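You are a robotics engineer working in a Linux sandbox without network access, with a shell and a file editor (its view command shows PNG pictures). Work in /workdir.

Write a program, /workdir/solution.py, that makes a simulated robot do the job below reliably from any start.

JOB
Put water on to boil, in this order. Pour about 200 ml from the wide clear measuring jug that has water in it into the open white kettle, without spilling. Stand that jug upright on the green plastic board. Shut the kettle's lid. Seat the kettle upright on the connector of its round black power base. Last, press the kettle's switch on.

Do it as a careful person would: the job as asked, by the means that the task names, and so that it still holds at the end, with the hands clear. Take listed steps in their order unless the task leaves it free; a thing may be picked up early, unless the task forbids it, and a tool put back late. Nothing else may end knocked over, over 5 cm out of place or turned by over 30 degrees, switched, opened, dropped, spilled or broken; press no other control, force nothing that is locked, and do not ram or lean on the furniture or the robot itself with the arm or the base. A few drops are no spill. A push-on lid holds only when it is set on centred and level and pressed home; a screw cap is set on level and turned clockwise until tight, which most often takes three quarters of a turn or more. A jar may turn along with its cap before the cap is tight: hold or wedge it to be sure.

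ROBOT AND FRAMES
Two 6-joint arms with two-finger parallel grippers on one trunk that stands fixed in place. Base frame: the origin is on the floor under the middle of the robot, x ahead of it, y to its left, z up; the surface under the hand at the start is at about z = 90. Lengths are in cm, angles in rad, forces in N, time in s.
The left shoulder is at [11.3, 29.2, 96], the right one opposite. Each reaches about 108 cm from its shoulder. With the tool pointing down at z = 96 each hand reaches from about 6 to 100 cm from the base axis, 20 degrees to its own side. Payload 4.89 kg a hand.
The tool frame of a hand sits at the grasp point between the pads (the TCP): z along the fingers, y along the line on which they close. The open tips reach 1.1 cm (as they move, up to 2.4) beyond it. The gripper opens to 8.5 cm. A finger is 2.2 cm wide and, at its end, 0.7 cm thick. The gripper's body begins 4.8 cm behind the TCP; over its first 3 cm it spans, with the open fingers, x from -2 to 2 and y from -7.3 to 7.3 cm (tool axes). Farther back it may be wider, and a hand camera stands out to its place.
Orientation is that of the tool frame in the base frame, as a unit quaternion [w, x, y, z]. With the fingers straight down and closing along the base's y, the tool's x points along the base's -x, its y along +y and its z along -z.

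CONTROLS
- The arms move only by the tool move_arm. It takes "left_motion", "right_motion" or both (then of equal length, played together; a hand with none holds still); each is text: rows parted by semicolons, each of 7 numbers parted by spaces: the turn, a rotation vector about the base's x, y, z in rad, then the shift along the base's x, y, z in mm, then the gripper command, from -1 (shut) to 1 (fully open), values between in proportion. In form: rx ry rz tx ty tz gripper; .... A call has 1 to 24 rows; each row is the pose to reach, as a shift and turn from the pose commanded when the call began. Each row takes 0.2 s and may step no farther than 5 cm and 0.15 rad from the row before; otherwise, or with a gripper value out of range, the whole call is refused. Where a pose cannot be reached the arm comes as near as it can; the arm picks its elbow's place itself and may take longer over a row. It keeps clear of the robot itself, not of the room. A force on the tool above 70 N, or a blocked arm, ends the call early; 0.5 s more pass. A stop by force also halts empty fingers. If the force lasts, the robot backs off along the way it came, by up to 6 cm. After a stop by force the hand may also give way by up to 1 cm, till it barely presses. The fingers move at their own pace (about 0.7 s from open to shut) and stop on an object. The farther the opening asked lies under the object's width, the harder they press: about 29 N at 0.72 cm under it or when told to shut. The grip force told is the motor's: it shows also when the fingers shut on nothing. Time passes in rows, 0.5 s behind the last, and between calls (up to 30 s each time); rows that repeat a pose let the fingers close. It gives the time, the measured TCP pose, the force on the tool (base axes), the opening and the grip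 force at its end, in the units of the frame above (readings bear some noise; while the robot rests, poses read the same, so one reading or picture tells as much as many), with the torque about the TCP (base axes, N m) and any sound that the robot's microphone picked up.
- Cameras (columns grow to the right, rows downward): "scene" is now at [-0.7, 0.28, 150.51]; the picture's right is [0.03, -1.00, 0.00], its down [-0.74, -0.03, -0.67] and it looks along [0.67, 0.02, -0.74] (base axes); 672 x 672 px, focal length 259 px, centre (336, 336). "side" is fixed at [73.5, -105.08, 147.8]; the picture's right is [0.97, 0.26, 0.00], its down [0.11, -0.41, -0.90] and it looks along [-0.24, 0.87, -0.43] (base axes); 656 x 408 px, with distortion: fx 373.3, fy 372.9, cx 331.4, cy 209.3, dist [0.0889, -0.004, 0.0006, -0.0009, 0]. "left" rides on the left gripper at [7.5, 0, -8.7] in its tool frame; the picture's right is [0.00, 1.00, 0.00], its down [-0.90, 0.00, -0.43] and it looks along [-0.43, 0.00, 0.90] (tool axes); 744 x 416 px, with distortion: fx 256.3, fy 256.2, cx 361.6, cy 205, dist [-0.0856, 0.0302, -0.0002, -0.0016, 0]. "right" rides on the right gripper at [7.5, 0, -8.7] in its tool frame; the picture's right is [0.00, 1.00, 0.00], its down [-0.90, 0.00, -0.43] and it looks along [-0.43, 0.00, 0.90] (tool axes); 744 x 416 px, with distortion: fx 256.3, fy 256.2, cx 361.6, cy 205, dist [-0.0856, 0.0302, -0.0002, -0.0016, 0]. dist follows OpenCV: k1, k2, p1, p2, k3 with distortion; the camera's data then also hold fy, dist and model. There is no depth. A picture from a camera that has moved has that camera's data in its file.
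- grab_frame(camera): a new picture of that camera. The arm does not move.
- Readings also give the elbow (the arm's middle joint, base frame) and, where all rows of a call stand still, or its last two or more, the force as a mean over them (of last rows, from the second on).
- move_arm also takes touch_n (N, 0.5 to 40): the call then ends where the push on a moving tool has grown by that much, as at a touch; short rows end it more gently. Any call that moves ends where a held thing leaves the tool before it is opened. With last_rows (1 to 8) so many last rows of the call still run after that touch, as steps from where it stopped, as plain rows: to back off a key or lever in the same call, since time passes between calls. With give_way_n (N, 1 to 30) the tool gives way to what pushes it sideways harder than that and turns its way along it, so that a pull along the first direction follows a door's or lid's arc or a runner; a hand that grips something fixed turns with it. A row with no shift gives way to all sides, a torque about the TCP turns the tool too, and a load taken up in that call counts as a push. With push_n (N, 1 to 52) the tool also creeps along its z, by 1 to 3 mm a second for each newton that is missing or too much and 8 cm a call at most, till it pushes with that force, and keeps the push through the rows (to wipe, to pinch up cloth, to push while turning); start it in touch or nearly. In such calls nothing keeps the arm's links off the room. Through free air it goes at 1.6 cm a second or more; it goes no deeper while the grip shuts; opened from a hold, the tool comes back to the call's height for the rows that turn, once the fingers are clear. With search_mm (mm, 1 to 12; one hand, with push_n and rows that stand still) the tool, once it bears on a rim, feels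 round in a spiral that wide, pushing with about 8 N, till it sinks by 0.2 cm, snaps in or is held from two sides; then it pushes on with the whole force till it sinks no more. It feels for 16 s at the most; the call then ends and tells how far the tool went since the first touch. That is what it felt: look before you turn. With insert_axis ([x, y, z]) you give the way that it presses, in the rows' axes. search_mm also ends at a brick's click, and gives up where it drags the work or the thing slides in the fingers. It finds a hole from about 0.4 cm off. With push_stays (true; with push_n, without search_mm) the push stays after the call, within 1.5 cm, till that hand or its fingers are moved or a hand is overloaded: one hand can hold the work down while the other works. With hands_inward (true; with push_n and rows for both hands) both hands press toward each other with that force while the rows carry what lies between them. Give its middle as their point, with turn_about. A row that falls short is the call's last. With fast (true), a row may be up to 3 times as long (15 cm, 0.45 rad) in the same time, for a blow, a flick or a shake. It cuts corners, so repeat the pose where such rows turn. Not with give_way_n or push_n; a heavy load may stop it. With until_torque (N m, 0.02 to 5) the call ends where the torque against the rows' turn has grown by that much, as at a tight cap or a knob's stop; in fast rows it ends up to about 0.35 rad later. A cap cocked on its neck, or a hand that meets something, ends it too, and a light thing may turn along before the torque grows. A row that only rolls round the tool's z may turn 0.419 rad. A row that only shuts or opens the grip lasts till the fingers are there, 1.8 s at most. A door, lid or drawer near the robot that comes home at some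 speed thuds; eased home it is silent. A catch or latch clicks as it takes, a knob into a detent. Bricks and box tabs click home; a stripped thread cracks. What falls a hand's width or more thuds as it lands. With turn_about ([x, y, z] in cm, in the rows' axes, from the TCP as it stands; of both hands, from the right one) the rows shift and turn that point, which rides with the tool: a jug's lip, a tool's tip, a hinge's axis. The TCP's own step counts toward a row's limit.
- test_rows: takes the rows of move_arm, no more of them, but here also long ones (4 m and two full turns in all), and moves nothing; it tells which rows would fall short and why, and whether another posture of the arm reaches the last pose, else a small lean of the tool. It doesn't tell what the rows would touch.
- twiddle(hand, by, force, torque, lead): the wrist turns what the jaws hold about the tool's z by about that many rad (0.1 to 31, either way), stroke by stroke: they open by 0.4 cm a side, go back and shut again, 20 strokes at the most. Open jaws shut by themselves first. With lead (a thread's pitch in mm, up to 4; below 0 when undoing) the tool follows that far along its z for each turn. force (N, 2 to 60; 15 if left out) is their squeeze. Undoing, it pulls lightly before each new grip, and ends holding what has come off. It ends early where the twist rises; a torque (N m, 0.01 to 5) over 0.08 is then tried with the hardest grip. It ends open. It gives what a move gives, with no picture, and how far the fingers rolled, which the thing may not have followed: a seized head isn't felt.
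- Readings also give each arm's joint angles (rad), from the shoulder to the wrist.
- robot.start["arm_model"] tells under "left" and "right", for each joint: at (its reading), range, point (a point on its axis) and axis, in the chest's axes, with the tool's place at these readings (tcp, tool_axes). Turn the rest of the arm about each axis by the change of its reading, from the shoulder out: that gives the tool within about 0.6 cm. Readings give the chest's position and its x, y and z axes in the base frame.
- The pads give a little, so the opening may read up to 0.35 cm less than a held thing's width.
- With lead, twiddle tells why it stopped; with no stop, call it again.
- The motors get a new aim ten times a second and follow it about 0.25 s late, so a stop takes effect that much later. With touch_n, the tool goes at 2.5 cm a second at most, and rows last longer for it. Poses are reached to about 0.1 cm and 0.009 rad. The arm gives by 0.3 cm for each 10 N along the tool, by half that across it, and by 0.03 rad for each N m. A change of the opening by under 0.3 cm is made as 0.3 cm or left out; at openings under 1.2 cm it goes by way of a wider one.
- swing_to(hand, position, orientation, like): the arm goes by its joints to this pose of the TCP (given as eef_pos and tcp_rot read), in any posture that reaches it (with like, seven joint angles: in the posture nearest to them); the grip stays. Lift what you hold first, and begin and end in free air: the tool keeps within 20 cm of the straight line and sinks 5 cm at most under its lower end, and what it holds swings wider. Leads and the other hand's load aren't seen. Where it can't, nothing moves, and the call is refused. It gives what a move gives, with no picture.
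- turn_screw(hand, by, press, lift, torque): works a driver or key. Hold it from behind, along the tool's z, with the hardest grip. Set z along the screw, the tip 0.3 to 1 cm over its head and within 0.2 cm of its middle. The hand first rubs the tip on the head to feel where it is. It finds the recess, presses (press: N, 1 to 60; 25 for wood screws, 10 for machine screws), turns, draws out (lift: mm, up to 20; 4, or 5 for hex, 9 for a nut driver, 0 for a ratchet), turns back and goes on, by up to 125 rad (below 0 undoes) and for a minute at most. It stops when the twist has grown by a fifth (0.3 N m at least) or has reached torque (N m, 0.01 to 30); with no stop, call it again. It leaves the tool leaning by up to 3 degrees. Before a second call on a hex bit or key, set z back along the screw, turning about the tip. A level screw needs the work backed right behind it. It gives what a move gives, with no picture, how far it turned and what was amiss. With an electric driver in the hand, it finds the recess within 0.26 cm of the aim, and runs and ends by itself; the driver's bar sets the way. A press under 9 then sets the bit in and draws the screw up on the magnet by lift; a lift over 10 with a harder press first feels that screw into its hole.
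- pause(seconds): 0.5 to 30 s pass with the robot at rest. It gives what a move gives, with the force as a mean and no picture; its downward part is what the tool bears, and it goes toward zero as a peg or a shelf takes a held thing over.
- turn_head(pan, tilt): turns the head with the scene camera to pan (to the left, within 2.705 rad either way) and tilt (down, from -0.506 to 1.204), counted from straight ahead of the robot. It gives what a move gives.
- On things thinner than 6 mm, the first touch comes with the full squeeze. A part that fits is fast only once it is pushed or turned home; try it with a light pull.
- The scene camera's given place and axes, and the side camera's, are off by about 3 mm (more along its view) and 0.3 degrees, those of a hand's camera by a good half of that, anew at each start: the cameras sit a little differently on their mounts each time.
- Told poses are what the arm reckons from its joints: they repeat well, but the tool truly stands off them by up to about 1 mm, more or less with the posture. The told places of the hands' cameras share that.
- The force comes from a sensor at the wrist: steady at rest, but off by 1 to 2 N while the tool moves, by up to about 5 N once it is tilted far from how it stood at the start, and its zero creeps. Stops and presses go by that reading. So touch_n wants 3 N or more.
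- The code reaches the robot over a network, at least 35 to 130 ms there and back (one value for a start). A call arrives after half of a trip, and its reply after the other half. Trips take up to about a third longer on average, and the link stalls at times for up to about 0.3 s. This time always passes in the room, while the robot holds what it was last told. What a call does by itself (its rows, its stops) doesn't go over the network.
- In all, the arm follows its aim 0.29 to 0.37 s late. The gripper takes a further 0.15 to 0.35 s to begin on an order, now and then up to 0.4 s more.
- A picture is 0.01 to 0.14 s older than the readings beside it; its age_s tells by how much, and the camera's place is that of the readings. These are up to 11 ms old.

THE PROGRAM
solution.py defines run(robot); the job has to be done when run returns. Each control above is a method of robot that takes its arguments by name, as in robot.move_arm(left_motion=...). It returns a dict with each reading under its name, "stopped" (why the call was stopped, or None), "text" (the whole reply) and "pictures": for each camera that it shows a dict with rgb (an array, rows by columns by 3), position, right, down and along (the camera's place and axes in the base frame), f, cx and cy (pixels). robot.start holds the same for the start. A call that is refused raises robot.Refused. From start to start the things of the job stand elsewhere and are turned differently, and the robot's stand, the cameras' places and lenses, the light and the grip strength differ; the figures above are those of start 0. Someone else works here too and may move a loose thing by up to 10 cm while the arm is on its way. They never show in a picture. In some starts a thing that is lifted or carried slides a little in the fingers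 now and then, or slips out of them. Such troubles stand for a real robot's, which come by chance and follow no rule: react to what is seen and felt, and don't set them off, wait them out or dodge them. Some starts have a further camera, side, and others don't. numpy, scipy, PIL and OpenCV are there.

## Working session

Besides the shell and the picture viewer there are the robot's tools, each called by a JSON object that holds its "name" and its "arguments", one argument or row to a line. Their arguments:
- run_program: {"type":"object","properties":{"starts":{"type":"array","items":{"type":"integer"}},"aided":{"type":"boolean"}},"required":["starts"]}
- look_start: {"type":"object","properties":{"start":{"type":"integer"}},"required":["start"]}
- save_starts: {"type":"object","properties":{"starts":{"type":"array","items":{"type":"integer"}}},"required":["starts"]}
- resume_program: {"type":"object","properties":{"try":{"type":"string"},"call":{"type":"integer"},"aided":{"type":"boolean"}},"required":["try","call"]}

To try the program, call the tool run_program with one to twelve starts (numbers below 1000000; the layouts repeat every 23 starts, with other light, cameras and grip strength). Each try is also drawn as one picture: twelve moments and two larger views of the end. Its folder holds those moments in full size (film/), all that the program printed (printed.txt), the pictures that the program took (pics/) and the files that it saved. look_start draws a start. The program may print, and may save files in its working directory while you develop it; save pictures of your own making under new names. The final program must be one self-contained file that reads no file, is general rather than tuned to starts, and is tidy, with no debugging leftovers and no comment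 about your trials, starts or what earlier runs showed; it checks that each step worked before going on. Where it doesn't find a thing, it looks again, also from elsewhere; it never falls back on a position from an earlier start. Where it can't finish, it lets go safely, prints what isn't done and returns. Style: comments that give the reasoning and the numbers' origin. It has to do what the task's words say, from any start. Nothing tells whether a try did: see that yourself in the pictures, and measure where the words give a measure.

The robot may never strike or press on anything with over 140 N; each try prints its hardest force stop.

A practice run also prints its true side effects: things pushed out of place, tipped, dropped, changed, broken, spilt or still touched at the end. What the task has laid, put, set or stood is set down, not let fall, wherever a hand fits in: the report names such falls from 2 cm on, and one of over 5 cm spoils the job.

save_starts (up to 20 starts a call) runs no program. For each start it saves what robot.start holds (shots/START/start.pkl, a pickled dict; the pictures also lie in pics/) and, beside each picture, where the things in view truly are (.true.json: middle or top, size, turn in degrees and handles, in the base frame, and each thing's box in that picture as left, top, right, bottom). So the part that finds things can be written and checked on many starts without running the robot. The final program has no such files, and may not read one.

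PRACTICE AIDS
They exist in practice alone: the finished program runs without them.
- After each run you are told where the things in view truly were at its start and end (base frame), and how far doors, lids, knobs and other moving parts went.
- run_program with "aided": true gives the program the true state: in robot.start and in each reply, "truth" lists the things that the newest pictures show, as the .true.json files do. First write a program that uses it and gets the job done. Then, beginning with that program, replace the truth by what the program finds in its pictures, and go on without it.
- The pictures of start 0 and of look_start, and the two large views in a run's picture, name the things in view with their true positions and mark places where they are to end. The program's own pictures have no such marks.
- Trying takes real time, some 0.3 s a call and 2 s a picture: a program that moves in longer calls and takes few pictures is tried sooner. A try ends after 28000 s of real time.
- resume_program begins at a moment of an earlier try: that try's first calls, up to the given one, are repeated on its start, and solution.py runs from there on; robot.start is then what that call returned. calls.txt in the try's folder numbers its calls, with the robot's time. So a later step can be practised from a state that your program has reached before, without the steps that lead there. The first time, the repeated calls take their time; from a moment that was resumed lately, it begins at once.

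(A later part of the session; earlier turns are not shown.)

```bash
cd /workdir; cat src/a_geometry.py src/b_arm.py
```

```text
import itertools
from dataclasses import dataclass
from functools import partial

import cv2
import numpy as np
from scipy.spatial.transform import Rotation

rad = np.radians
UP = np.array([0.0, 0.0, 1.0])
COUNTER = 90.0  # height of the counter top


class Unfinished(Exception):
    """A step cannot be done; the message says why."""


class Upset(Unfinished):
    """Something has moved or slipped; the step can begin again from a new look."""


# ---------------------------------------------------------------- poses
# A pose is a 4 x 4 matrix in the base frame (cm); a path is a stack of poses.

def unit(v):
    return v / np.linalg.norm(v, axis=-1, keepdims=True)


def heading(yaw):
    return np.stack([np.cos(yaw), np.sin(yaw), np.zeros_like(yaw, float)], -1)


def wrap(angle):
    return (angle + np.pi) % (2 * np.pi) - np.pi


def pose(at=(0, 0, 0), turn=(0, 0, 0)):
    """The pose at a point, turned by a rotation vector."""
    T = np.eye(4)
    T[:3, :3] = Rotation.from_rotvec(np.array(turn, float)).as_matrix()
    T[:3, 3] = at
    return T


def upright(at, yaw):
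    return pose(at, (0, 0, yaw))


def leaning(at, yaw, tilt):
    """An upright pose tipped toward its -x; arrays give a path."""
    angles = np.stack(np.broadcast_arrays(yaw, -np.asarray(tilt)), -1)
    T = np.tile(np.eye(4), (*angles.shape[:-1], 1, 1))
    T[..., :3, :3], T[..., :3, 3] = Rotation.from_euler("ZY", angles).as_matrix(), at
    return T


def yaw_of(T):
    return np.arctan2(T[1, 0], T[0, 0])


def tilt_of(T):
    return np.arccos(np.clip(T[2, 2], -1, 1))


def shifted(T, by):
    return pose(by) @ T


def backed(T, by):
    """The tool pose drawn back along its fingers."""
    return T @ pose((0, 0, -by))


def placed(T, points):
    """Points given in the frame T (a pose or a path), in the base frame."""
    return np.asarray(points, float) @ np.swapaxes(T[..., :3, :3], -1, -2) + T[..., None, :3, 3]


def point(T, p):
    return T[:3, :3] @ np.asarray(p, float) + T[:3, 3]


def tool_pose(at, yaw, pitch, roll=0.0):
    """Fingers heading along yaw, pitched down; at roll 0 they close level, the camera on top."""
    h = heading(yaw)
    z = h * np.cos(pitch) - UP * np.sin(pitch)
    x = h * np.sin(pitch) + UP * np.cos(pitch)
    T = pose(at)
    T[:3, :3] = np.c_[x, np.cross(z, x), z]
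    return T @ pose(turn=(0, 0, roll))


def turn_between(A, B):
    return Rotation.from_matrix(B[..., :3, :3] @ np.swapaxes(A[..., :3, :3], -1, -2)).as_rotvec()


def gap(A, B):
    """Distance and angle between two poses."""
    return (np.linalg.norm(B[..., :3, 3] - A[..., :3, 3], axis=-1),
            np.linalg.norm(turn_between(A, B), axis=-1))


def within(A, B, distance, degrees):
    apart, angle = gap(A, B)
    return apart < distance and angle < rad(degrees)


def blend(A, B, share):
    """The pose this far from A to B; an array of shares gives a path."""
    share = np.asarray(share)[..., None]
    T = A + share[..., None] * (B - A)
    T[..., :3, :3] = Rotation.from_rotvec(share * turn_between(A, B)).as_matrix() @ A[:3, :3]
    return T


def pivoted(pivot, angle, shift=(0, 0, 0)):
    """A turn about the y axis through a point, then a shift."""
    return pose(pivot + shift, (0, angle, 0)) @ pose(-pivot)


def line(*poses):
    """The straight path through these poses, in steps fine enough to check for collisions."""
    path = [poses[:1]]
    for A, B in itertools.pairwise(poses):
        distance, angle = gap(A, B)
        path.append(blend(A, B, np.linspace(0, 1, int(max(distance / 2.5, angle / 0.1)) + 2)[1:]))
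    return np.concatenate(path)


def ring(radius, z, n, start=0.0, end=2 * np.pi):
    return radius * heading(start + (np.arange(n) + 0.5) * (end - start) / n) + z * UP


def balls(a, b, radius, n):
    """A rod from a to b as n balls: rows of x, y, z, radius."""
    return np.c_[np.linspace(a, b, n), np.full(n, radius)]


# ---------------------------------------------------------------- the arms
# Link lengths and joint ranges are those of robot.start["arm_model"]. The formulas are for the right
# arm; the left one is its mirror image. Only the posture of the start (elbow up, wrist bent down) is
# used, so that move_arm can play every path and the links go where they were planned to go.
ARM_FOOT = np.array([6.0, -42.0, 96.0])
UPPER_ARM, FOREARM, WRIST_OFFSET, WRIST_LINK, HAND = 42.5, 39.2, 13.4, 10.0, 24.2
# The ranges less a margin; the elbow stays bent and the wrist away from its two singular positions.
JOINT_LOW = np.array([-2.0, -1.55, 0.25, -1.08, 0.35, -3.0])
JOINT_HIGH = np.array([2.0, 1.85, 2.72, 4.69, 2.75, 3.0])
# The robot will not let a hand come near its own arm, nor one arm near the other, and then leaves the path
# that it was given. test_rows shows that these margins, with the least clearance on top, keep out of that.
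OWN_MARGIN, OTHER_MARGIN = 2.0, 3.8
MIRROR = {"right": np.eye(4), "left": np.diag([1.0, -1.0, 1.0, 1.0])}

# The hand camera in the tool frame: columns are the picture's right, its down and the line of sight.
CAMERA = np.array([[0, -0.9029, -0.4297, 7.5], [1, 0, 0, 0], [0, -0.4297, 0.9029, -8.7], [0, 0, 0, 1.0]])


def forward(hand, q):
    """Tool poses for rows of joint angles, and the links as balls (upper arm first)."""
    u = heading(q[:, 0])
    v = np.cross(UP, u)

    def lean(angle):
        return UP * np.cos(angle)[:, None] + u * np.sin(angle)[:, None]

    pitch = q[:, 1] + q[:, 2] - q[:, 3]
    link = lean(pitch + np.pi / 2)
    elbow = ARM_FOOT + UPPER_ARM * lean(q[:, 1])
    wrist = elbow + FOREARM * lean(q[:, 1] + q[:, 2])
    z = v * np.cos(q[:, 4:5]) - lean(pitch) * np.sin(q[:, 4:5])
    x = -link * np.cos(q[:, 5:6]) - np.cross(z, link) * np.sin(q[:, 5:6])
    T = np.tile(np.eye(4), (len(q), 1, 1))
    T[:, :3] = np.stack([x, np.cross(z, x), z, wrist + WRIST_OFFSET * v + WRIST_LINK * link + HAND * z], -1)
    # The upper arm runs 13.8 cm beside the plane of the forearm; radii as the pictures show them.
    rods = [(ARM_FOOT + 4 * v, ARM_FOOT + 16 * v, 7.5, 3), (ARM_FOOT + 13.8 * v, elbow + 13.8 * v, 5.7, 9),
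            (elbow + 2 * v, elbow + 15 * v, 6.0, 3), (elbow + 0.7 * v, wrist + 0.7 * v, 4.5, 9),
            (wrist - 1.3 * v, wrist + WRIST_OFFSET * v, 4.4, 4),
            (wrist + WRIST_OFFSET * v - link, wrist + WRIST_OFFSET * v + WRIST_LINK * link, 4.4, 3)]
    centres = np.concatenate([np.linspace(a, b, n, axis=1) for a, b, _, n in rods], 1)
    radii = np.concatenate([np.full(n, r) for _, _, r, n in rods])
    return MIRROR[hand] @ T @ MIRROR[hand], centres @ MIRROR[hand][:3, :3], radii


def inverse(hand, path):
    """Joint angles along a path, or None if the arm cannot follow it without a jump."""
    T = MIRROR[hand] @ np.reshape(path, (-1, 4, 4)) @ MIRROR[hand]
    x, z = T[:, :3, 0], T[:, :3, 2]
    w = T[:, :3, 3] - HAND * z - ARM_FOOT
    with np.errstate(invalid="ignore", divide="ignore"):
        pan = np.arctan2(w[:, 1], w[:, 0]) - np.arcsin(WRIST_OFFSET / np.hypot(w[:, 0], w[:, 1]))
        u = heading(pan)
        bend = np.arccos((z * np.cross(UP, u)).sum(1))
        pitch = np.arctan2(-(z * u).sum(1), -z[:, 2])
        link = u * np.cos(pitch)[:, None] - UP * np.sin(pitch)[:, None]
        w = w - WRIST_LINK * link
        out, up = (w * u).sum(1), w[:, 2]
        elbow = np.arccos((out ** 2 + up ** 2 - UPPER_ARM ** 2 - FOREARM ** 2) / (2 * UPPER_ARM * FOREARM))
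        lift = np.arctan2(out, up) - np.arctan2(FOREARM * np.sin(elbow), UPPER_ARM + FOREARM * np.cos(elbow))
        roll = np.arctan2(-(x * np.cross(z, link)).sum(1), -(x * link).sum(1))
        q = np.c_[pan, lift, elbow, wrap(lift + elbow - pitch - 1.8) + 1.8, bend, roll]
        smooth = (np.abs(np.diff(q, axis=0)) < 0.45).all()
        return q if smooth and (q > JOINT_LOW).all() and (q < JOINT_HIGH).all() else None


def hand_balls(opening):
    """The hand in the tool frame: its body, the camera on its stalk, the knuckles, and last the fingers."""
    knuckle = 3.9 + 0.13 * opening
    fingers = [[0, side * (opening / 2 + out), z, r] for side in (-1, 1)
               for out, z, r in ((0.4, 1.2, 1.2), (0.5, -0.6, 1.3), (1.7, -3.0, 1.8))]
    return np.vstack([balls((0, 0, -26.2), (0, 0, -9.2), 4.5, 6), balls((8.3, -2, -10.3), (8.3, 2, -10.3), 2.5, 2),
                      balls((0, -knuckle, -7.5), (0, knuckle, -7.5), 2.6, 2), fingers])


def arm_balls(hand, q, opening):
    """The whole arm as balls along rows of joint angles: centres and radii."""
    T, centres, radii = forward(hand, q)
    tool = hand_balls(opening)
    return np.concatenate([centres, placed(T, tool[:, :3])], 1), np.r_[radii, tool[:, 3]]


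def camera_pose(eye, target, yaw):
    """The tool pose that puts the camera at eye, the picture's top toward yaw. The target is to show
    a little above the picture's middle, since the fingers are in its lower half."""
    along = unit(target - eye)
    down = -unit(heading(yaw) - along * (along @ heading(yaw)))
    T = pose(eye)
    T[:3, :3] = np.c_[np.cross(down, along), down, along]
    T = T @ pose(turn=(-0.15, 0, 0)) @ np.linalg.inv(CAMERA)
    T[:3, :3] = Rotation.from_matrix(T[:3, :3]).as_matrix()
    return T


# ---------------------------------------------------------------- obstacles
# An obstacle is a function that gives the distance of points from it (below zero inside).

def box(low, high, frame=np.eye(4)):
    middle, half, back = np.add(high, low) / 2, np.subtract(high, low) / 2, np.linalg.inv(frame)

    def distance(p):
        d = np.abs(p @ back[:3, :3].T + back[:3, 3] - middle) - half
        return np.linalg.norm(np.maximum(d, 0), axis=-1) + np.minimum(d.max(-1), 0)
    return distance


def cone(frame, foot_radius, top_radius, height):
    def distance(p):
        d = (p - frame[:3, 3]) @ frame[:3, :3]
        out = np.hypot(d[..., 0], d[..., 1]) - np.interp(d[..., 2], (0, height), (foot_radius, top_radius))
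        over = np.abs(d[..., 2] - height / 2) - height / 2
        return np.hypot(np.maximum(out, 0), np.maximum(over, 0)) + np.minimum(np.maximum(out, over), 0)
    return distance


def cluster(centres, radii):
    def distance(p):
        squares = (p ** 2).sum(-1)[..., None] - 2 * p @ centres.T + (centres ** 2).sum(-1)
        return (np.sqrt(np.maximum(squares, 0)) - radii).min(-1)
    return distance


def clearance(obstacles, centres, radii):
    return min(((distance(centres) - radii).min() for distance in obstacles), default=np.inf)


def arm_clearance(hand, q, opening, obstacles, touched=()):
    """Least distance of the arm from the obstacles and from itself; the fingers may meet `touched`."""
    centres, radii = arm_balls(hand, q, opening)
    tool, fingers = len(hand_balls(0)), 6

    def between(a, b):
        return (np.linalg.norm(centres[:, a, None] - centres[:, None, b], axis=-1)
                - radii[a, None] - radii[b]).min()

    # The first four balls are the shoulder, which stays where it is; the forearm ends with the 24th.
    return min(clearance(obstacles, centres[:, 4:], radii[4:]),
               clearance(touched, centres[:, 4:-fingers], radii[4:-fingers]),
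               between(slice(-tool, None), slice(0, 24)) - OWN_MARGIN, between(slice(24, -tool), slice(0, 12)))


def effort(turns):
    """What turns of the joints cost; the last ones move little mass, so they count for less."""
    return np.abs(turns * np.array([1, 1, 1, 0.7, 0.5, 0.3])).max(-1).sum()


def joint_line(*stations):
    return np.vstack([np.linspace(a, b, int(np.abs(b - a).max() / 0.05) + 2)
                      for a, b in zip(stations, stations[1:])])


def plan_way(hand, start, goal, opening, obstacles):
    """Joint angles of a free way between two postures: straight, else over a way point; or None."""
    ends = min(arm_clearance(hand, q[None], opening, obstacles) for q in (start, goal))
    lifted = []
    for q in (start, goal):
        T = forward(hand, q[None])[0][0]
        away = [shifted(T, (-back, 0, up)) for up, back in ((8, 0), (16, 0), (16, 8), (26, 8), (6, 12), (10, 22))]
        away.append(backed(T, 14))
        lifted.append([[]] + [[h[0]] for h in map(partial(inverse, hand), away) if h is not None])
    ways = [[start, *a, *b, goal] for a in lifted[0] for b in lifted[1]]
    dice = np.random.default_rng(0)
    for spread in np.linspace(0.1, 0.7, 400):
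        via = np.clip((start + goal) / 2 + dice.normal(0, spread, 6), JOINT_LOW + 0.05, JOINT_HIGH - 0.05)
        a, b = (options[dice.integers(len(options))] for options in lifted)
        ways.append([start, *a, via, *b, goal])
    ways.sort(key=lambda way: effort(np.diff(way, axis=0)) + 0.1 * len(way))
    for needed, way in itertools.product((2.5, 1.2), ways):
        q = joint_line(*way)
        if all(arm_clearance(hand, part, opening, obstacles) >= min(needed, ends - 0.3) for part in (q[::6], q)):
            return q
    return None


class Link:
    """The calls to the robot, with the latest readings and what was heard."""

    def __init__(self, robot):
        self.robot, self.reply, self.clicks = robot, dict(robot.start), 0

    def call(self, name, **arguments):
        try:
            reply = getattr(self.robot, name)(**arguments)
        except self.robot.Refused as refusal:
            raise Unfinished(f"the robot refused {name}: {refusal}") from refusal
        self.reply.update(reply)
        self.clicks += sum(text.count("click") for text in reply["text"].splitlines() if text.startswith("heard"))
        return reply


class Arm:
    """One arm: plays paths and keeps the latest readings."""

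    def __init__(self, link, hand):
        self.link, self.hand = link, hand
        self.opening = min(self.read("gripper_width"), 8.5)

    def read(self, name):
        return self.link.reply[f"{self.hand}_{name}"]

    @property
    def pose(self):
        w, x, y, z = self.read("tcp_rot")
        return pose(self.read("eef_pos"), Rotation.from_quat([x, y, z, w]).as_rotvec())

    @property
    def joints(self):
        return np.delete(self.read("joint angles"), 2)  # the third of the seven readings is a blank

    def body(self):
        centres, radii = arm_balls(self.hand, self.joints[None], self.read("gripper_width"))
        return centres[0], radii

    def play(self, rows, **options):
        """One call of move_arm; rows are (turn, shift) from where the tool stands."""
        grip = self.opening / 4.25 - 1
        text = "; ".join(" ".join(f"{x:.5f}" for x in (*turn, *(10 * np.asarray(shift)), grip))
                         for turn, shift in rows)
        return self.link.call("move_arm", **{f"{self.hand}_motion": text}, **options)

    def grip(self, opening):
        self.opening = opening
        self.play([((0, 0, 0), (0, 0, 0))])
        return self.read("gripper_width")

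    def follow(self, path, step=4.0, turn=0.13, **options):
        """Play a path at up to `step` cm and `turn` rad a row. False if the arm stopped short of its end."""
        distance, angle = gap(path[:-1], path[1:])
        progress = np.r_[0, np.cumsum(np.maximum(distance / step, angle / turn) + 1e-9)]
        # The arm rests between calls, so each call speeds up and slows down over two rows.
        for start, end in itertools.pairwise(np.linspace(0, progress[-1], int(progress[-1] / 21.9) + 2)):
            n = max(int(np.ceil(end - start)) + 2, 3)
            speed = np.minimum(np.minimum(np.arange(1, n + 1), np.arange(n, 0, -1)), 3)
            marks = np.interp(start + (end - start) * np.cumsum(speed) / speed.sum(),
                              progress, np.arange(len(path)))
            here = self.pose
            poses = [blend(path[int(m)], path[min(int(m) + 1, len(path) - 1)], m % 1) for m in marks]
            reply = self.play([(turn_between(here, T), T[:3, 3] - here[:3, 3]) for T in poses], **options)
            distance, angle = gap(self.pose, poses[-1])
            if reply["stopped"] or distance > 0.6 or angle > 0.04:
                return False
        return True

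    def go(self, *poses, **options):
        return self.follow(line(self.pose, *poses), **options)
```

```bash
cd /workdir; cat src/c_things.py src/e_plans.py
```

```text
# ---------------------------------------------------------------- the things
# Shapes were measured in close pictures taken from known camera poses. A thing's frame has its origin
# under its axis, x toward its handle and z up; so both vessels pour toward -x.
JUG_HEIGHT, JUG_RADIUS, JUG_FOOT, JUG_LIP = 14.45, 6.0, 5.03, np.array([-7.1, 0.0, 14.45])
KETTLE_HEIGHT, KETTLE_RADIUS, KETTLE_FOOT = 19.6, 6.0, 7.88
HINGE, LID_OPEN = np.array([6.05, 0.0, 19.8]), rad(82)
SWITCH_YAW = rad(-60)  # the switch is a lever at the foot, this far round from the handle
SWITCH = 11.3 * heading(SWITCH_YAW) + 2.6 * UP
BASE_RADIUS, BASE_HEIGHT, BASE_DISH, BASE_SEAT = 9.0, 2.25, 7.85, 1.6  # a dish with a sloping rim
BOARD_SIZE = np.array([38.0, 26.0, 1.1])

# A carried vessel as balls: rings round its body, then its spout, its handle and so on.
JUG_BALLS = np.vstack([
    *(np.c_[ring(r, z, 14), np.full(14, 0.5)] for r, z in ((4.6, 0.4), (4.9, 5), (5.2, 9.5), (5.6, 14))),
    balls((-5.2, 0, 11.5), (-6.6, 0, 14.1), 0.5, 3), balls((9.5, 0, 4), (9.5, 0, 13), 1.2, 4)])
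KETTLE_BALLS = np.vstack([
    *(np.c_[ring(r, z, 16), np.full(16, 0.6)] for r, z in ((7.1, 0.6), (6.7, 7), (6.1, 13), (5.4, 19.5))),
    balls((-7.4, 0, 19), (0, 0, 22), 0.8, 2), balls((8.5, 0, 3.9), (11.8, 0, 5), 1.3, 3),
    balls((12.3, 0, 7), (12.1, 0, 17), 1.3, 4), [[*(SWITCH - 0.4 * UP), 1.3]]])


def jug_obstacles(jug):
    return [cone(jug, JUG_FOOT, JUG_RADIUS, JUG_HEIGHT), box((-7, -1.2, 2.8), (10.4, 1.2, 14), jug)]


def lid_pose(kettle, angle):
    """The frame in the middle of the lid's underside."""
    return kettle @ pose(HINGE, (0, angle, 0)) @ pose((-HINGE[0], 0, 0))


def kettle_obstacles(kettle, lid_angle):
    lid = lid_pose(kettle, lid_angle)
    return [cone(kettle, KETTLE_FOOT + 0.1, KETTLE_RADIUS, KETTLE_HEIGHT),
            cone(lid @ pose((0, 0, -0.7)), 6.1, 6.1, 1.7), cone(lid, 2, 2, 2.9),
            box((-8, -1.5, 17), (0, 1.5, 19.6), kettle), box((0, -1.2, 2.7), (13.6, 1.2, 19.2), kettle),
            box((0, -1.5, 0), (12.8, 1.5, 3), kettle @ upright((0, 0, 0), SWITCH_YAW))]


def kitchen_obstacles(corner):
    """The room, measured from the counter's back left corner, and the robot's own trunk."""
    blocks = [
        ((-77, -300, -90), (0, 0, 0)),  # counter
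        ((-48, -300, 0), (-35.8, 0, 9.8)), ((-48, -300, 0), (-28, 0, 2.4)),  # the row of mugs and cutlery
        ((-36, -300, 0), (-31, -83, 8)), ((-33, -300, 0), (-22, -90, 8)),  # crockery and food behind it
        ((-22, -300, 0), (0, -93, 30)),  # pitcher and bottles
        ((-28, -42, 0), (0, 0, 40)),  # paper towels and the like in the corner
        ((-28.5, -46, 4), (-17, -42, 12)), ((-18.3, -54.4, 21), (-15.7, -42, 37)),  # the blender's dial and handle
        ((-33.5, -60, 51.3), (0, 0, 200)), ((-37.5, -38, 54), (0, -22, 90)),  # wall cupboard, its handles
        ((0, -300, -90), (50, 100, 200)),  # wall
        ((-60, -300, 0), (0, -150, 38))]  # sink, tap and drying rack
    return [box(low, high, pose(corner)) for low, high in blocks] + [
        cone(pose(corner + (-17, -42.2, 0)), 8.6, 7.4, 39),  # blender
        cone(pose(corner + (-29, -58.2, 0)), 3.2, 3.2, 5),  # timer
        box((-30, -55, 0), (22, 55, 81)), cone(pose((-9, 0, 0)), 5, 5, 150), box((-13, -9, 148), (4, 9, 165))]


# ---------------------------------------------------------------- plans
APPROACH = 9.0  # the fingers come in straight from this far
OPENING = 4.5  # leaves a good centimetre on each side of a handle
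LIFT = 3.0
STEEPEST = rad(84)  # at this tilt the jug is all but empty
SAFE = 0.7  # the least clearance: what the arm's model and a sighting may be off together


def handle_grip(wall, z, pitch, roll):
    """The top bar of a handle between the pads, the finger tips against the wall below it.

    The tips then bear the weight's turning moment, which the pads' friction alone would not hold.
    Nearly shut, they reach 2.3 cm beyond the TCP, and their corners lie 1.1 cm to its side.
    """
    return tool_pose((wall + 2.3 * np.cos(pitch) + 1.1 * np.sin(pitch), 0, z), np.pi, pitch, roll)


@dataclass(eq=False)
class Thing:
    name: str
    outline: callable
    find: callable
    channel: callable
    top: float  # the height at which the cameras aim


@dataclass(eq=False)
class Vessel(Thing):
    balls: np.ndarray
    bar: float  # the handle's width as the gripper reads it
    lean: float  # its tilt while it is carried high
    grips: list  # the best first


# Tipped by 30 degrees the jug hangs right under the hand, and the hand points nearly straight down, so it
# can turn the jug anywhere. Only from some 700 ml on would that spill.
JUG = Vessel("the jug", jug_outline, find_vessel, brightness, 12, JUG_BALLS, 2.15, rad(30),
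             [handle_grip(5.65, 12.6, rad(pitch), 0) for pitch in (65, 55, 75, 47)])
# The steeper the fingers, the better they hold the kettle's 12 N; the flatter, the farther the arm reaches.
# The camera goes under the hand, where it shows the kettle's foot and stays clear of the cupboard.
KETTLE = Vessel("the kettle", kettle_outline, find_vessel, brightness, 15, KETTLE_BALLS, 2.3, 0.0,
                [handle_grip(5.85, 16.15, rad(pitch), np.pi) for pitch in (73, 76, 70, 80, 67, 63, 59)])
BOARD = Thing("the board", board_outline, find_board, greenness, 0)
BASE = Thing("the power base", base_outline, find_base, brightness, 2)


def room_for(hand, path, opening, obstacles, touched=()):
    """The arm's clearance along a path of the tool; far below zero if it cannot follow the path."""
    q = inverse(hand, path)
    return -99 if q is None else arm_clearance(hand, q, opening, obstacles, touched)


def drawn_back(tool):
    """Back along the fingers, but rising by 45 degrees at least: a grip that has slid may be nearly level."""
    x, y, z = -tool[:3, 2]
    return shifted(tool, APPROACH * unit(np.array([x, y, max(z, np.hypot(x, y))])))


def room_to_take(hand, at, grip, obstacles):
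    """Clearance for coming in and lifting; the same holds for setting down and drawing back."""
    tool = at @ grip
    return room_for(hand, line(drawn_back(tool), tool, shifted(tool, LIFT * UP)), OPENING, obstacles)


def room_to_carry(hand, vessel, path, grip, obstacles):
    room = room_for(hand, path @ grip, vessel.bar, obstacles)
    return room if room < -9 else min(room, clearance(obstacles, placed(path, vessel.balls[:, :3]), vessel.balls[:, 3]))


def tracks(a, b, height, bypass):
    """Corner points of ways from a to b at a height: straight, round the point `bypass`, or by the front."""
    def raised(*points):
        return np.array([a, *((x, y, height) for x, y, _ in points), b])

    yield raised(a, b)
    if bypass is not None:
        first, last = (np.arctan2(*(p - bypass)[1::-1]) for p in (a, b))
        short = wrap(last - first)
        for sweep, radius in itertools.product((short, short - 2 * np.pi * np.sign(short)), (18, 24)):
            yield raised(*(bypass + radius * heading(first + sweep * np.linspace(0.2, 0.9, 6))))
    elif abs(a[0] - b[0]) > 15:
        # The gap at the wall is entered and left by the front, on a slope, to stay under the cupboard.
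        for short, side in itertools.product((5, 12), (0, 8)):
            lane = np.array([(min(28, abs(a[0] - b[0])), side, 0), (short, side / 2, 0)])
            yield raised(a, *(b - lane)) if b[0] > a[0] else raised(*(a - lane[::-1]), b)


def skimming(track, obstacles):
    """The track, brought down to just over the counter wherever that is bare for 9.5 cm around."""
    at = np.vstack([track[0], polyline(track, 2.0), track[-1]])
    bare = np.min([distance(at * (1, 1, 0) + (COUNTER + 10) * UP) for distance in obstacles], 0) > 9.5
    bare[[0, -1]] = False
    least = np.where(bare, COUNTER + LIFT + 1, at[:, 2])
    at[1:-1, 2] = (least - 2 * np.linalg.norm(at[1:-1, None, :2] - at[:, :2], axis=2)).max(1)  # slopes of 2 in 1
    return at


def sag(tilt):
    """How far the edge of a tipped vessel's foot is below its middle."""
    return JUG_FOOT * np.sin(np.asarray(tilt))[..., None] * UP


def routes(start, goal, lean, obstacles, bypass):
    """Paths of a held vessel between two poses, turning either way: (cost, path), the cheapest first.

    A jug that slips stays standing if it is upright and low. So it is carried like that as far as it can
    be, and tipped by `lean` as it rises. It turns while low, all along, or while high; if the arm can do
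    none of these, it is tipped all the way.
    """
    a, b = (T[:3, 3] - sag(tilt_of(T)) for T in (start, goal))
    options = [(0, np.array([a, b]))]
    # The mugs are up to 9.8 cm high. The lower way leaves little room for a slide, so it costs more.
    for dearer, height in ((0, 14.5), (20, 11.5)):
        options += [(dearer, track) for track in tracks(a, b, COUNTER + height, bypass)]
    turn = wrap(yaw_of(goal) - yaw_of(start))
    found = [(0, line(start, goal))] if within(start, goal, 12, 35) else []
    for dearer, track in options:
        track = skimming(track, obstacles) if lean else track
        steps = np.r_[0, np.linalg.norm(np.diff(track, axis=0), axis=1) + 1e-6]
        high = np.clip((track[:, 2] - COUNTER - 8) / 5, 0, 1)
        manners = [(high, 1 - high), (high, 1), (high, high), (high * 0 + 1, 1)] if lean else [(high * 0, 1)]
        for (tipped, turning), sweep in itertools.product(manners, (turn, turn - 2 * np.pi * np.sign(turn))):
            turns = steps * (turning + 1e-6)
            turns *= sweep / turns.sum()
            marks = np.cumsum(np.maximum(steps / 2.5, np.abs(turns) / 0.1))
            even = np.linspace(0, marks[-1], int(marks[-1]) + 2)
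            *at, yaw, tilt = (np.interp(even, marks, part) for part in (*track.T, np.cumsum(turns), lean * tipped))
            # The tipped part counts double. What slips beyond the front edge, near x = 35, falls to the floor.
            cost = dearer + (steps + 10 * np.abs(turns)) @ (1 + tipped) + 4 * max(0, 39 - track[:, 0].min())
            found.append((cost, leaning(np.transpose(at) + sag(tilt), yaw_of(start) + yaw, tilt)))
    return sorted(found, key=lambda route: route[0])


def tightness(room):
    """What little clearance costs, in centimetres of detour."""
    return 10 * max(0, 2.5 - room) + 100 * max(0, 1.3 - room)


def best_route(hand, vessel, start, goal, grip, obstacles, bypass=None):
    """The cheapest route with room enough: (cost, path), or None."""
    best = None
    # After a slide the start itself may be tight; then the route must only not be tighter.
    needed = np.clip(room_to_carry(hand, vessel, start[None], grip, obstacles) - 0.2, -3, SAFE)
    for cost, path in routes(start, goal, vessel.lean, obstacles, bypass):
        if best and cost > best[0] - 15:
            break
        if inverse(hand, path @ grip) is not None:
            path = np.concatenate([line(start, path[0])[:-1], path, line(path[-1], goal)[1:]])
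            room = room_to_carry(hand, vessel, path, grip, obstacles)
            if room >= needed and (not best or cost + tightness(room) < best[0]):
                best = cost + tightness(room), path
    return best


def pour_path(kettle, yaw, tilts, wet):
    """Jug poses for these tilts. From the tilt `wet` on, the lip stays over the kettle's mouth.

    The stream leaves the lip forward by about 1.5 cm, so the lip stands that far short of the middle.
    Below `wet` the jug draws back, as its body would else swing down into the kettle.
    """
    dry = np.maximum(0, 1 - tilts / wet)[:, None]
    # The jug's underside falls away from the lip, and has to pass over the kettle's spout.
    height = 2.2 + np.maximum(0, 5.0 / np.tan(np.maximum(tilts, wet)) - 0.8)[:, None]
    lip = kettle[:3, 3] + (1.5 + 14 * dry) * heading(yaw) + (KETTLE_HEIGHT + height + 2 * dry) * UP
    return leaning(lip, yaw, tilts) @ pose(-JUG_LIP)


def cheapest(options):
    return min(options, key=lambda option: option[0], default=None)


def plan_pour(hand, start, grip, kettle, wet, obstacles):
    """The cheapest way to bring the held jug to the kettle and pour: (cost, yaw, route), or None."""
    found = []
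    # The open lid stands at the handle's side, so the jug comes from the side of the spout.
    for yaw in yaw_of(kettle) + np.pi + rad(np.arange(-44, 45, 11)):
        pour = pour_path(kettle, yaw, np.linspace(JUG.lean, STEEPEST, 15), wet)
        room = room_to_carry(hand, JUG, pour, grip, obstacles)
        route = room >= SAFE and best_route(hand, JUG, start, pour[0], grip, obstacles, kettle[:3, 3])
        if route:
            found.append((route[0] + tightness(room) + 200, yaw, route[1]))  # pouring counts as two metres' way
    return cheapest(found)


def plan_set_down(hand, vessel, start, grip, goals, obstacles, bypass=None, usable=None):
    """The cheapest route to just over one of the goals (cost, pose): (cost, goal, route), or None."""
    best = None
    bounds = [cost + np.linalg.norm((goal - start)[:2, 3]) + 10 * abs(wrap(yaw_of(goal) - yaw_of(start)))
              for cost, goal in goals]
    for k in np.argsort(bounds):
        cost, goal = goals[k]
        if best and bounds[k] > best[0] - 30:
            break
        room = room_to_take(hand, goal, grip, obstacles)
        route = room >= SAFE and best_route(hand, vessel, start, shifted(goal, LIFT * UP), grip, obstacles, bypass)
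        if route:
            cost += route[0] + tightness(room)
            if (not best or cost < best[0]) and (not usable or usable(goal)):
                best = cost, goal, route[1]
    return best


def board_spots(board):
    """Places for the jug: the board's middle, or along it, yet short of the grip hole at one end."""
    return [(5 * abs(along), upright(point(board, (along, 0, 0)), yaw))
            for along in (0, -4, 4, -8, 8) for yaw in rad(np.arange(0, 360, 15))]


def base_spots(base):
    """The kettle on its base, with both its handle and its switch turned toward the robot."""
    return [upright(point(base, BASE_SEAT * UP), rad(yaw)) for yaw in (200, 190, 210, 180, 220, 170, 230)]


def counter_spots(corner, near):
    """Places in the counter's free front strip, for setting a vessel down on the way."""
    return [(abs(aside), upright((corner[0] - 64, near[1, 3] + aside, COUNTER), yaw))
            for aside in (0, -7, 7, -14, 14, -28, 28, 42) for yaw in rad(np.arange(0, 360, 30))
            if near[1, 3] + aside < corner[1] - 15]


def fingertip_paths(tips, facing, pitches):
    """Tool paths that lead the lowest corner of the shut fingers along these points; the plainest first."""
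    paths = []
    for turn, pitch, roll in itertools.product((0, 20, -30, 40, 60, -60, 80), pitches, (180, 0, 90, -90, 135, -135)):
        tool = tool_pose((0, 0, 0), facing + rad(turn), rad(pitch), rad(roll))
        # Together the tips measure 2.2 by 1.4 cm, and end 2.4 cm beyond the TCP.
        corner = point(tool, (*np.clip(-4 * tool[2, :2], -1, 1) * (1.0, 0.6), 2.4))
        paths.append(line(*(shifted(tool, tip - corner) for tip in tips)))
    return paths


def lid_paths(kettle):
    """From behind the open lid, along the arc of a point between its knob and its edge, till it falls."""
    tips = [point(kettle @ pose(HINGE, (0, angle, 0)), (-9.1, 0, 0)) for angle in rad([114, 90, 75, 60])]
    return fingertip_paths([tips[0] + 5 * UP, *tips], yaw_of(kettle) + np.pi, (80, 60))


def lid_pressing_paths(kettle):
    """Down on the shut lid, beside its knob."""
    tip = point(kettle, (-2.6, 2.6, KETTLE_HEIGHT))
    return fingertip_paths([tip + 6 * UP, tip], yaw_of(kettle) + np.pi, (85, 70))


def switch_paths(kettle):
    """Down on the switch and through its travel. The fingers slant in, since the kettle is right behind it."""
    tip, yaw = point(kettle, SWITCH), yaw_of(kettle) + SWITCH_YAW
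    return fingertip_paths([tip + 4 * UP + heading(yaw), tip + 1.5 * UP, tip - 2.2 * UP], yaw + np.pi, (70, 60, 80, 50))


def views(hand, target, distance, elevations):
    """Joint angles from which the hand's camera looks at a point, with the camera's places."""
    for elevation, azimuth, roll in itertools.product(rad(elevations), rad(np.arange(0, 360, 30)), (0, np.pi)):
        eye = target + distance * (np.cos(elevation) * heading(azimuth) + np.sin(elevation) * UP)
        q = inverse(hand, camera_pose(eye, target, azimuth + roll))
        if q is not None:
            yield q[0], eye
```

```bash
cd /workdir; cat src/d_vision.py src/f_water.py
```

```text
# ---------------------------------------------------------------- pictures
class Picture:
    """A camera's picture. `screens` are the balls (centres, radii) that may hide things in it."""

    def __init__(self, data, screens):
        self.rgb = np.asarray(data["rgb"], np.float32)
        self.eye = np.array(data["position"], float)
        self.axes = np.array([data["right"], data["down"], data["along"]], float)
        self.focal = np.array([data["f"], data.get("fy", data["f"])])
        self.centre = np.array([data["cx"], data["cy"]])
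        self.distortion = data.get("dist", np.zeros(5))
        self.screens = screens
        self.fields = {}

    def project(self, points):
        p = (points - self.eye) @ self.axes.T
        x, y = np.clip(np.moveaxis(p[..., :2] / np.maximum(p[..., 2:], 1e-3), -1, 0), -9, 9)
        k1, k2, p1, p2, k3 = self.distortion
        r = x * x + y * y
        gain = 1 + r * (k1 + r * (k2 + r * k3)) + 2 * (p1 * y + p2 * x)
        return np.stack([x * gain + p2 * r, y * gain + p1 * r], -1) * self.focal + self.centre

    def shows(self, points):
        pixels = self.project(points)
        inside = ((pixels > 2) & (pixels < np.array(self.rgb.shape[1::-1]) - 3)).all(-1)
        return inside & in_sight(self.eye, points, *self.screens)

    def features(self, channel, blur):
        """For each pixel the gradient, scaled by the strongest one nearby so that it is near 1 on any
        clear edge, whatever the light; and how much it looks like black plastic, from -1 to 1."""
        if (channel, blur) not in self.fields:
            image = cv2.GaussianBlur(channel(self.rgb), (0, 0), blur)
            slope = np.dstack([cv2.Sobel(image, cv2.CV_32F, *order) / 8 for order in ((1, 0), (0, 1))])
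            steepness = np.linalg.norm(slope, axis=2)
            strongest = cv2.dilate(steepness, np.ones((2 * round(blur + 1) + 1,) * 2))
            # The added floor, about three times the grain's gradient, keeps even areas near zero.
            slope /= strongest[..., None] + np.float32(1.5 / blur)
            # The plastic stays below a grey of 75 and is even; the stone is as dark, but speckled.
            even = 1 - 13 * blur * cv2.GaussianBlur(steepness, (0, 0), 1) / (np.abs(image) + 1)
            plastic = np.minimum(np.clip((100 - image) / 25, -1, 1), np.clip(even, -0.5, 1))
            self.fields[channel, blur] = np.dstack([slope, plastic]).astype(np.float32)
        return self.fields[channel, blur]


def in_sight(eye, points, centres, radii):
    """Whether the lines from the eye to the points miss all balls; those at the eye itself are its mount."""
    apart = np.linalg.norm(centres - eye, axis=1)
    centres, radii, apart = (a[apart > radii + 2] for a in (centres, radii, apart))
    along = unit(points - eye) @ (centres - eye).T
    between = (along > 0) & (along < np.linalg.norm(points - eye, axis=-1)[:, None])
    return ~(between & (apart ** 2 - along ** 2 < radii ** 2)).any(1)


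def sample(image, pixels):
    return cv2.remap(image, pixels.astype(np.float32), None, cv2.INTER_LINEAR)


def brightness(rgb):
    return rgb.mean(-1)


def greenness(rgb):
    return rgb[..., 1] - (rgb[..., 0] + rgb[..., 2]) / 2


# ---------------------------------------------------------------- outlines
# A thing is found by laying its outline over the pictures. An outline has a row for each of its points:
# place (3), direction (3), polarity and weight. Seen from the camera the thing lies to the left of the
# direction; the polarity tells whether it is brighter there than to the right, darker, or either.
# Points marked PLASTIC lie within a black part instead: its edges hardly show on the dark stone.
BRIGHT, DARK, EITHER, PLASTIC = 1, -1, 0, 2
GLARE = 0.4  # pixels by which the bright side of an edge spreads over the dark one


def edge(points, polarity, weight=1.0):
    """A sharp edge through these points."""
    n = len(points)
    return np.c_[points, unit(np.gradient(points, axis=0)), np.full(n, polarity), np.full(n, weight)]


def tube(axis, radii, eye, polarity, weight=1.0):
    """The two sides of a round body with these radii about the points of its axis, as the eye sees them."""
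    radii = np.broadcast_to(radii, len(axis))[:, None]
    step = np.gradient(axis, axis=0)
    ahead = unit(step)
    taper = np.gradient(radii, axis=0) / np.linalg.norm(step, axis=1, keepdims=True)
    height = ((eye - axis) * ahead).sum(1, keepdims=True)
    out = eye - axis - height * ahead
    # The line of sight grazes the body this far round from the side that faces the eye.
    cosine = (radii + taper * height) / np.linalg.norm(out, axis=1, keepdims=True)
    sine = np.sqrt(np.maximum(1 - cosine ** 2, 0))
    sides = []
    for side in (1, -1):
        spoke = cosine * unit(out) + side * sine * np.cross(ahead, unit(out))
        sides.append(np.c_[axis + radii * spoke, side * unit(ahead + taper * spoke),
                           np.full(len(axis), polarity), weight * (sine > 0.1)])
    return np.vstack(sides)


def polyline(corners, step=0.8):
    corners = np.array(corners, float)
    marks = np.r_[0, np.cumsum(np.linalg.norm(np.diff(corners, axis=0), axis=1))]
    return np.transpose([np.interp(np.arange(step / 2, marks[-1], step), marks, axis) for axis in corners.T])


def spouted_rim(radius, z, reach, width):
    """A rim that is drawn out toward -x into a spout, in the shape of a bell curve."""
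    angle = np.linspace(-np.pi, np.pi, 60, endpoint=False)
    angle -= 0.35 * np.sin(angle)  # closer steps at the spout
    return (radius + reach * np.exp(-(angle / width) ** 2))[:, None] * heading(angle + np.pi) + z * UP


def unhidden(parts, eye, solids):
    """The parts of an outline, less what the thing's own solids hide."""
    rows = np.vstack(parts)
    rays = rows[:, :3] + unit(eye - rows[:, :3]) * np.arange(0.8, 22, 0.8)[:, None, None]
    seen = rows[:, 7] > 0
    for distance in solids:
        seen &= distance(rays).min(0) > 0
    return rows[seen]


def jug_outline(eye, round_only=False):
    axis = np.linspace((0, 0, 0.6), (0, 0, 11), 14)
    body = [tube(axis, np.interp(axis[:, 2], (0, JUG_HEIGHT), (JUG_FOOT, JUG_RADIUS - 0.05)), eye, BRIGHT, 0.7),
            edge(ring(JUG_FOOT, 0.1, 36), BRIGHT, 0.7)]
    if not round_only:
        # The handle is a strap, 2.3 cm wide and 1 cm thick, so its breadth depends on the view.
        bar = polyline([(6.3, 0, 13.5), (8.5, 0, 13.25), (9.55, 0, 12), (9.5, 0, 9), (9.35, 0, 3.5)], 0.6)
        facing = unit(np.cross(np.gradient(bar, axis=0), eye - bar))[:, 1]
        body.append(tube(bar, np.sqrt(0.25 + 1.07 * facing ** 2), eye, BRIGHT))
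    rim = spouted_rim(JUG_RADIUS, JUG_HEIGHT, 0 if round_only else 1.16, 0.3)
    return np.vstack([edge(rim, BRIGHT),
                      unhidden(body, eye, [cone(np.eye(4), JUG_FOOT - 0.3, JUG_RADIUS - 0.4, JUG_HEIGHT)])])


def kettle_outline(eye, round_only=False, lid_angle=0.0):
    """The white wall ends 1.9 cm over the counter, on a black foot; the mouth is dark, lid or no lid."""
    axis = np.linspace((0, 0, 2.2), (0, 0, 18), 20)
    parts = [tube(axis, np.interp(axis[:, 2], (2, KETTLE_HEIGHT), (KETTLE_FOOT, KETTLE_RADIUS)), eye, BRIGHT),
             edge(ring(KETTLE_FOOT - 0.06, 1.82, 56), BRIGHT),
             edge(spouted_rim(5.56, KETTLE_HEIGHT, 0 if round_only else 2.0, 0.28), DARK, 0.7)]
    if not round_only:
        bar = polyline([(6.8, 0, 17.95), (9.5, 0, 18), (11.3, 0, 17.4), (12.15, 0, 15.8), (12.5, 0, 7),
                        (11.95, 0, 5.3), (10.3, 0, 4.05), (8.2, 0, 4.05)])
        lid = lid_pose(np.eye(4), lid_angle)
        parts += [tube(bar, 1.1, eye, EITHER, 0.8), edge(bar[1:], PLASTIC, 0.4),
                  edge(placed(lid, ring(5.85, 0, 34, -2.4, 2.4)), EITHER, 0.6)]  # the lid is cut off at the spout
        # From above, the white rim of the spout is what shows the kettle's turn best.
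        parts.append(edge(spouted_rim(KETTLE_RADIUS, KETTLE_HEIGHT, 2.0, 0.3)[23:38], BRIGHT, 1.2))
        parts = [unhidden(parts, eye, [cone(lid, 5.5, 5.5, 0.6)])]
        parts += [edge(placed(lid, ring(radius, 0.3, 4 * radius)), PLASTIC, 0.3) for radius in (2, 3, 4)]
    return unhidden(parts, eye, [cone(pose((0, 0, 1.9)), KETTLE_FOOT - 0.4, KETTLE_RADIUS - 0.5, KETTLE_HEIGHT - 2.2)])


def base_outline(eye):
    """Black on dark stone: whether an edge is light or dark depends on what it mirrors."""
    foot = unhidden([edge(ring(BASE_RADIUS, 0.3, 48), EITHER, 0.5)], eye,
                    [cone(np.eye(4), BASE_RADIUS - 0.2, BASE_RADIUS - 0.2, BASE_HEIGHT)])
    return np.vstack([edge(ring(BASE_RADIUS, BASE_HEIGHT, 56), EITHER), edge(ring(BASE_DISH, BASE_SEAT, 56), EITHER),
                      foot])


def board_outline(eye):
    """Its frame lies in its top. The corners are rounded, and left out."""
    corners = np.array([(1, 1, 0), (-1, 1, 0), (-1, -1, 0), (1, -1, 0)]) * BOARD_SIZE / 2
    return np.vstack([edge(polyline([a, b], 1.0)[2:-2], BRIGHT) for a, b in zip(corners, np.roll(corners, -1, 0))])


def kitchen_outline(eye):
    """The top of the stone upstand, the counter's left end, the gleam along its front, the cupboard's side."""
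    lines = [((-1, -140, 7.7), (-1, -10, 7.7), DARK), ((-10, 0, 0), (-76, 0, 0), DARK),
             ((-75.5, 0, 0), (-75.5, -100, 0), BRIGHT), ((-76.5, 0, 0), (-76.5, -100, 0), DARK),
             ((-30.6, -59.2, 51.8), (0, -59.2, 51.8), BRIGHT),
             ((-30.6, -59.2, 52), (-30.6, -59.2, 80), DARK), ((0, -58.7, 52), (0, -58.7, 80), BRIGHT)]
    return np.vstack([edge(polyline([a, b], 1.5), polarity) for a, b, polarity in lines])


def matcher(outline, near, pictures, blur, channel=brightness, clutter=None):
    """A function that rates poses close to `near`, from about 0 (clutter) to 1 (every edge in its place).

    Given the rating to expect of `clutter`, it sums what the points rate above that instead. This serves
    to choose between poses that show different parts: a mean would favour one that hides the faint parts.
    """
    views = []
    for picture in pictures:
        eye = point(np.linalg.inv(near), picture.eye)
        rows = outline(eye)
        rows = rows[picture.shows(placed(near, rows[:, :3]))]
        if len(rows):
            start, end = (picture.project(placed(near, rows[:, :3] + s * rows[:, 3:6])) for s in (0, 0.05))
            # An edge that is seen end-on is short in the picture, and counts for less.
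            weights = rows[:, 7] * np.linalg.norm(np.cross(unit(rows[:, :3] - eye), rows[:, 3:6]), axis=1)
            views.append((picture, rows[:, :3], rows[:, 6], weights, unit(end - start + 1e-9)))
    # A few points may match by chance, so a small part of an outline cannot rate high.
    total = sum(view[3].sum() for view in views) + 10

    def rate(poses):
        sums = np.zeros(len(poses))
        for picture, points, polarity, weights, direction in views:
            left = direction[:, ::-1] * (1, -1)
            pixels = picture.project(placed(poses, points)) - GLARE * polarity[:, None] * left
            found = sample(picture.features(channel, blur), pixels)
            across, along = (found[..., :2] * left).sum(-1), (found[..., :2] * direction).sum(-1)
            sums += np.select([polarity == PLASTIC, polarity == EITHER], [found[..., 2], across ** 2 - along ** 2],
                              np.maximum(across * polarity, 0) ** 2 - along ** 2 / 2) @ weights
        return sums / total if clutter is None else sums - clutter * total
    return rate


def evidence(outline, at, pictures, channel=brightness, clutter=0.05):
    return matcher(outline, at, pictures, 1.0, channel, clutter)(at[None])[0]


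def refine(outline, guess, pictures, spread, channel=brightness, pivot=(0, 0, 0)):
    """The best pose near a guess, and its rating. `spread` tells how far it may be off: three shifts
    along its own axes and three turns about the pivot. Each round draws tries like the last one's best."""
    dice = np.random.default_rng(0)
    mean, scatter = np.zeros(6), np.eye(6)

    def poses(tries):
        moves = np.tile(np.eye(4), (len(tries), 1, 1))
        moves[:, :3, :3] = Rotation.from_rotvec((tries * spread)[:, 3:]).as_matrix()
        moves[:, :3, 3] = (tries * spread)[:, :3] + pivot
        return guess @ moves @ pose(-np.array(pivot))

    for blur in (2.0, 2.0, 2.0, 1.0, 1.0, 1.0, 1.0):
        rate = matcher(outline, poses(mean[None])[0], pictures, blur, channel)
        tries = dice.multivariate_normal(mean, scatter, 70 * np.count_nonzero(spread))
        # The small penalty keeps the guess in those directions that the pictures do not show.
        best = tries[np.argsort(0.002 * (tries ** 2).sum(1) - rate(poses(tries)))[:len(tries) // 12]]
        mean, scatter = best.mean(0), 1.3 * np.cov(best.T) + 0.05 * scatter
    return poses(mean[None])[0], rate(poses(mean[None]))[0]


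def rating(hit):
    return hit[1]


def scan(outline, low, high, z, yaws, pictures, channel=brightness, keep=3):
    """The most promising upright poses in a rectangle, each from a tile of its own."""
    offsets = np.array([pose((x, y, 0)) for x in np.arange(-4, 4, 0.5) for y in np.arange(-4, 4, 0.5)])
    found = []
    for x, y, yaw in itertools.product(*(np.arange(a + 4, b + 4, 8) for a, b in zip(low, high)), yaws):
        near = upright((x, y, z), yaw)
        ratings = matcher(outline, near, pictures, 2.0, channel)(offsets @ near)
        found.append((offsets[ratings.argmax()] @ near, ratings.max()))
    return [at for at, _ in sorted(found, key=rating)[-keep:]]


def find_vessel(outline, low, high, z, pictures):
    """Search a rectangle for a vessel: first for its round body, then for the turn of handle and spout."""
    body = partial(outline, round_only=True)
    hits = [refine(body, at, pictures, (0.5, 0.5, 0, 0, 0, 0)) for at in scan(body, low, high, z, [0], pictures)]
    middle = max(hits, key=rating)[0][:3, 3]
    nearby = np.array([pose((x, y, 0), (0, 0, yaw)) for x in (-0.2, 0, 0.2) for y in (-0.2, 0, 0.2)
                       for yaw in rad(np.arange(-6, 6, 1.5))])
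    hits = []
    for near in (upright(middle, yaw) for yaw in rad(np.arange(0, 360, 12))):
        sums = matcher(outline, near, pictures, 1.0, clutter=0.05)(near @ nearby)
        hits.append((near @ nearby[sums.argmax()], sums.max()))
    hits = [refine(outline, at, pictures, (0.25, 0.25, 0, 0, 0, 0.04)) for at, _ in sorted(hits, key=rating)[-3:]]
    return max(hits, key=lambda hit: evidence(outline, hit[0], pictures))


def find_round(outline, low, high, z, pictures):
    """Search a rectangle for a thing whose turn is known or does not matter."""
    return max((refine(outline, at, pictures, (0.6, 0.6, 0, 0, 0, 0))
                for at in scan(outline, low, high, z, [0], pictures)), key=rating)


def find_base(outline, low, high, z, pictures):
    """The power base may lie on its own cord, and so a little askew."""
    return refine(outline, find_round(outline, low, high, z, pictures)[0], pictures, (0.4, 0.4, 0.25, 0.04, 0.04, 0))


def find_board(outline, low, high, z, pictures):
    """The board is near the greenest patch of its size; its edges do the rest."""
    x, y = np.meshgrid(*map(np.arange, np.subtract(low, 15), np.add(high, 15)))
    grid = np.dstack([x, y, np.full_like(x, z)])
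    green = np.max([sample(greenness(picture.rgb), picture.project(grid)) for picture in pictures], 0)
    middle = grid.reshape(-1, 3)[cv2.GaussianBlur(green, (0, 0), 9).argmax(), :2]
    hits = scan(outline, middle - 8, middle + 8, z, rad(np.arange(0, 180, 5)), pictures, greenness)
    return max((refine(outline, at, pictures, (0.7, 0.7, 0, 0, 0, 0.04), greenness) for at in hits), key=rating)


def find_held(outline, expected, pad, picture):
    """The pose of a held vessel. It can slide between the pads and pivot there, in its handle's plane."""
    spread = np.array([0.3, 0.15, 0.3, 0.015, 0.04, 0.015])
    nearby = np.array([pivoted(pad, angle, (x, 0, z)) for angle in rad(np.arange(-4, 5, 2))
                       for x in np.arange(-2, 2.1, 0.4) for z in np.arange(-2.8, 1, 0.4)])
    hits = []
    for near in (expected @ pivoted(pad, angle) for angle in rad(np.arange(-40, 41, 10))):
        sums = matcher(outline, near, [picture], 2.0, clutter=0.05)(near @ nearby)
        hits.append((near @ nearby[sums.argmax()], sums.max()))
    still, slid = (refine(outline, at, [picture], spread, pivot=pad) for at in (expected, max(hits, key=rating)[0]))
    return slid if evidence(outline, slid[0], [picture]) > evidence(outline, still[0], [picture]) + 2 else still


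# ---------------------------------------------------------------- the water
# The wrist's force sensor drifts by as much as 200 ml weigh, so the water is measured by sight. The inside
# of the jug is a cone on a flat floor; the water fills it up to a level plane. Its sizes are taken from
# close pictures and checked by weighing.
JUG_FLOOR, JUG_BORE, JUG_TAPER = 0.5, 4.85, 0.062  # the floor's height, the radius at z = 0 and its growth
JUG_CREST = np.array([-6.35, 0.0, JUG_HEIGHT])  # the flow ends when the water is level with this point
VOLUMES = np.arange(10, 500, 2.0)  # the millilitres that are tried against a picture


def volume_below(up, level):
    """The millilitres in the jug below the plane `up` . p = level, summed over thin slices."""
    z, thickness = np.linspace(JUG_FLOOR, JUG_HEIGHT, 200, endpoint=False, retstep=True)
    z += thickness / 2
    radius = JUG_BORE + JUG_TAPER * z
    chord = np.clip((up[2] * z - level) / (np.hypot(up[0], up[1]) * radius + 1e-9), -1, 1)
    return (radius ** 2 * (np.arccos(chord) - chord * np.sqrt(1 - chord ** 2))).sum() * thickness


def retained(tilt):
    """What stays in the jug at a tilt: all that lies below the crest of its spout."""
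    up = leaning((0, 0, 0), 0, tilt)[2, :3]
    return volume_below(up, up @ JUG_CREST)


def tilt_for(volume):
    tilts = rad(np.arange(90, 0, -1))
    return np.interp(volume, [retained(tilt) for tilt in tilts], tilts)


def shore_outline(eye, up, level):
    """Where the water meets the wall, as far as it is seen through the jug's mouth."""
    spoke = ring(1, 0, 90)
    slope = spoke @ up
    z = (level - JUG_BORE * slope) / (up[2] + JUG_TAPER * slope)
    rows = edge((JUG_BORE + JUG_TAPER * z)[:, None] * spoke + z[:, None] * UP, EITHER)
    crossing = rows[:, :3] + (eye - rows[:, :3]) * ((JUG_HEIGHT - z) / (eye[2] - z))[:, None]
    return rows[(z > JUG_FLOOR + 0.8) & (np.hypot(crossing[:, 0], crossing[:, 1]) < JUG_RADIUS - 0.6)]


def shore_ratings(jug, picture):
    """How well the picture of the tipped jug shows a shore line for each of the VOLUMES."""
    # One pixel makes 13 ml, so the jug's pose has to come from this very picture.
    jug = refine(jug_outline, jug, [picture], (0.2, 0.1, 0.2, 0.01, 0.015, 0.01), pivot=JUG_HEIGHT * UP)[0]
    up = jug[2, :3]
    levels = np.linspace(-5, 12, 100)
    levels = np.interp(VOLUMES, [volume_below(up, level) for level in levels], levels)
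    return np.array([matcher(partial(shore_outline, up=up, level=level), jug, [picture], 1.0)(jug[None])[0]
                     for level in levels])


def volume_shown(ratings):
    """The shore is a thin dark line, so it may give two peaks; the outer one is where the water ends."""
    peaks = ratings >= np.maximum(np.roll(ratings, 1), np.roll(ratings, -1))
    return VOLUMES[peaks & (ratings > 0.9 * ratings.max())].max()
```

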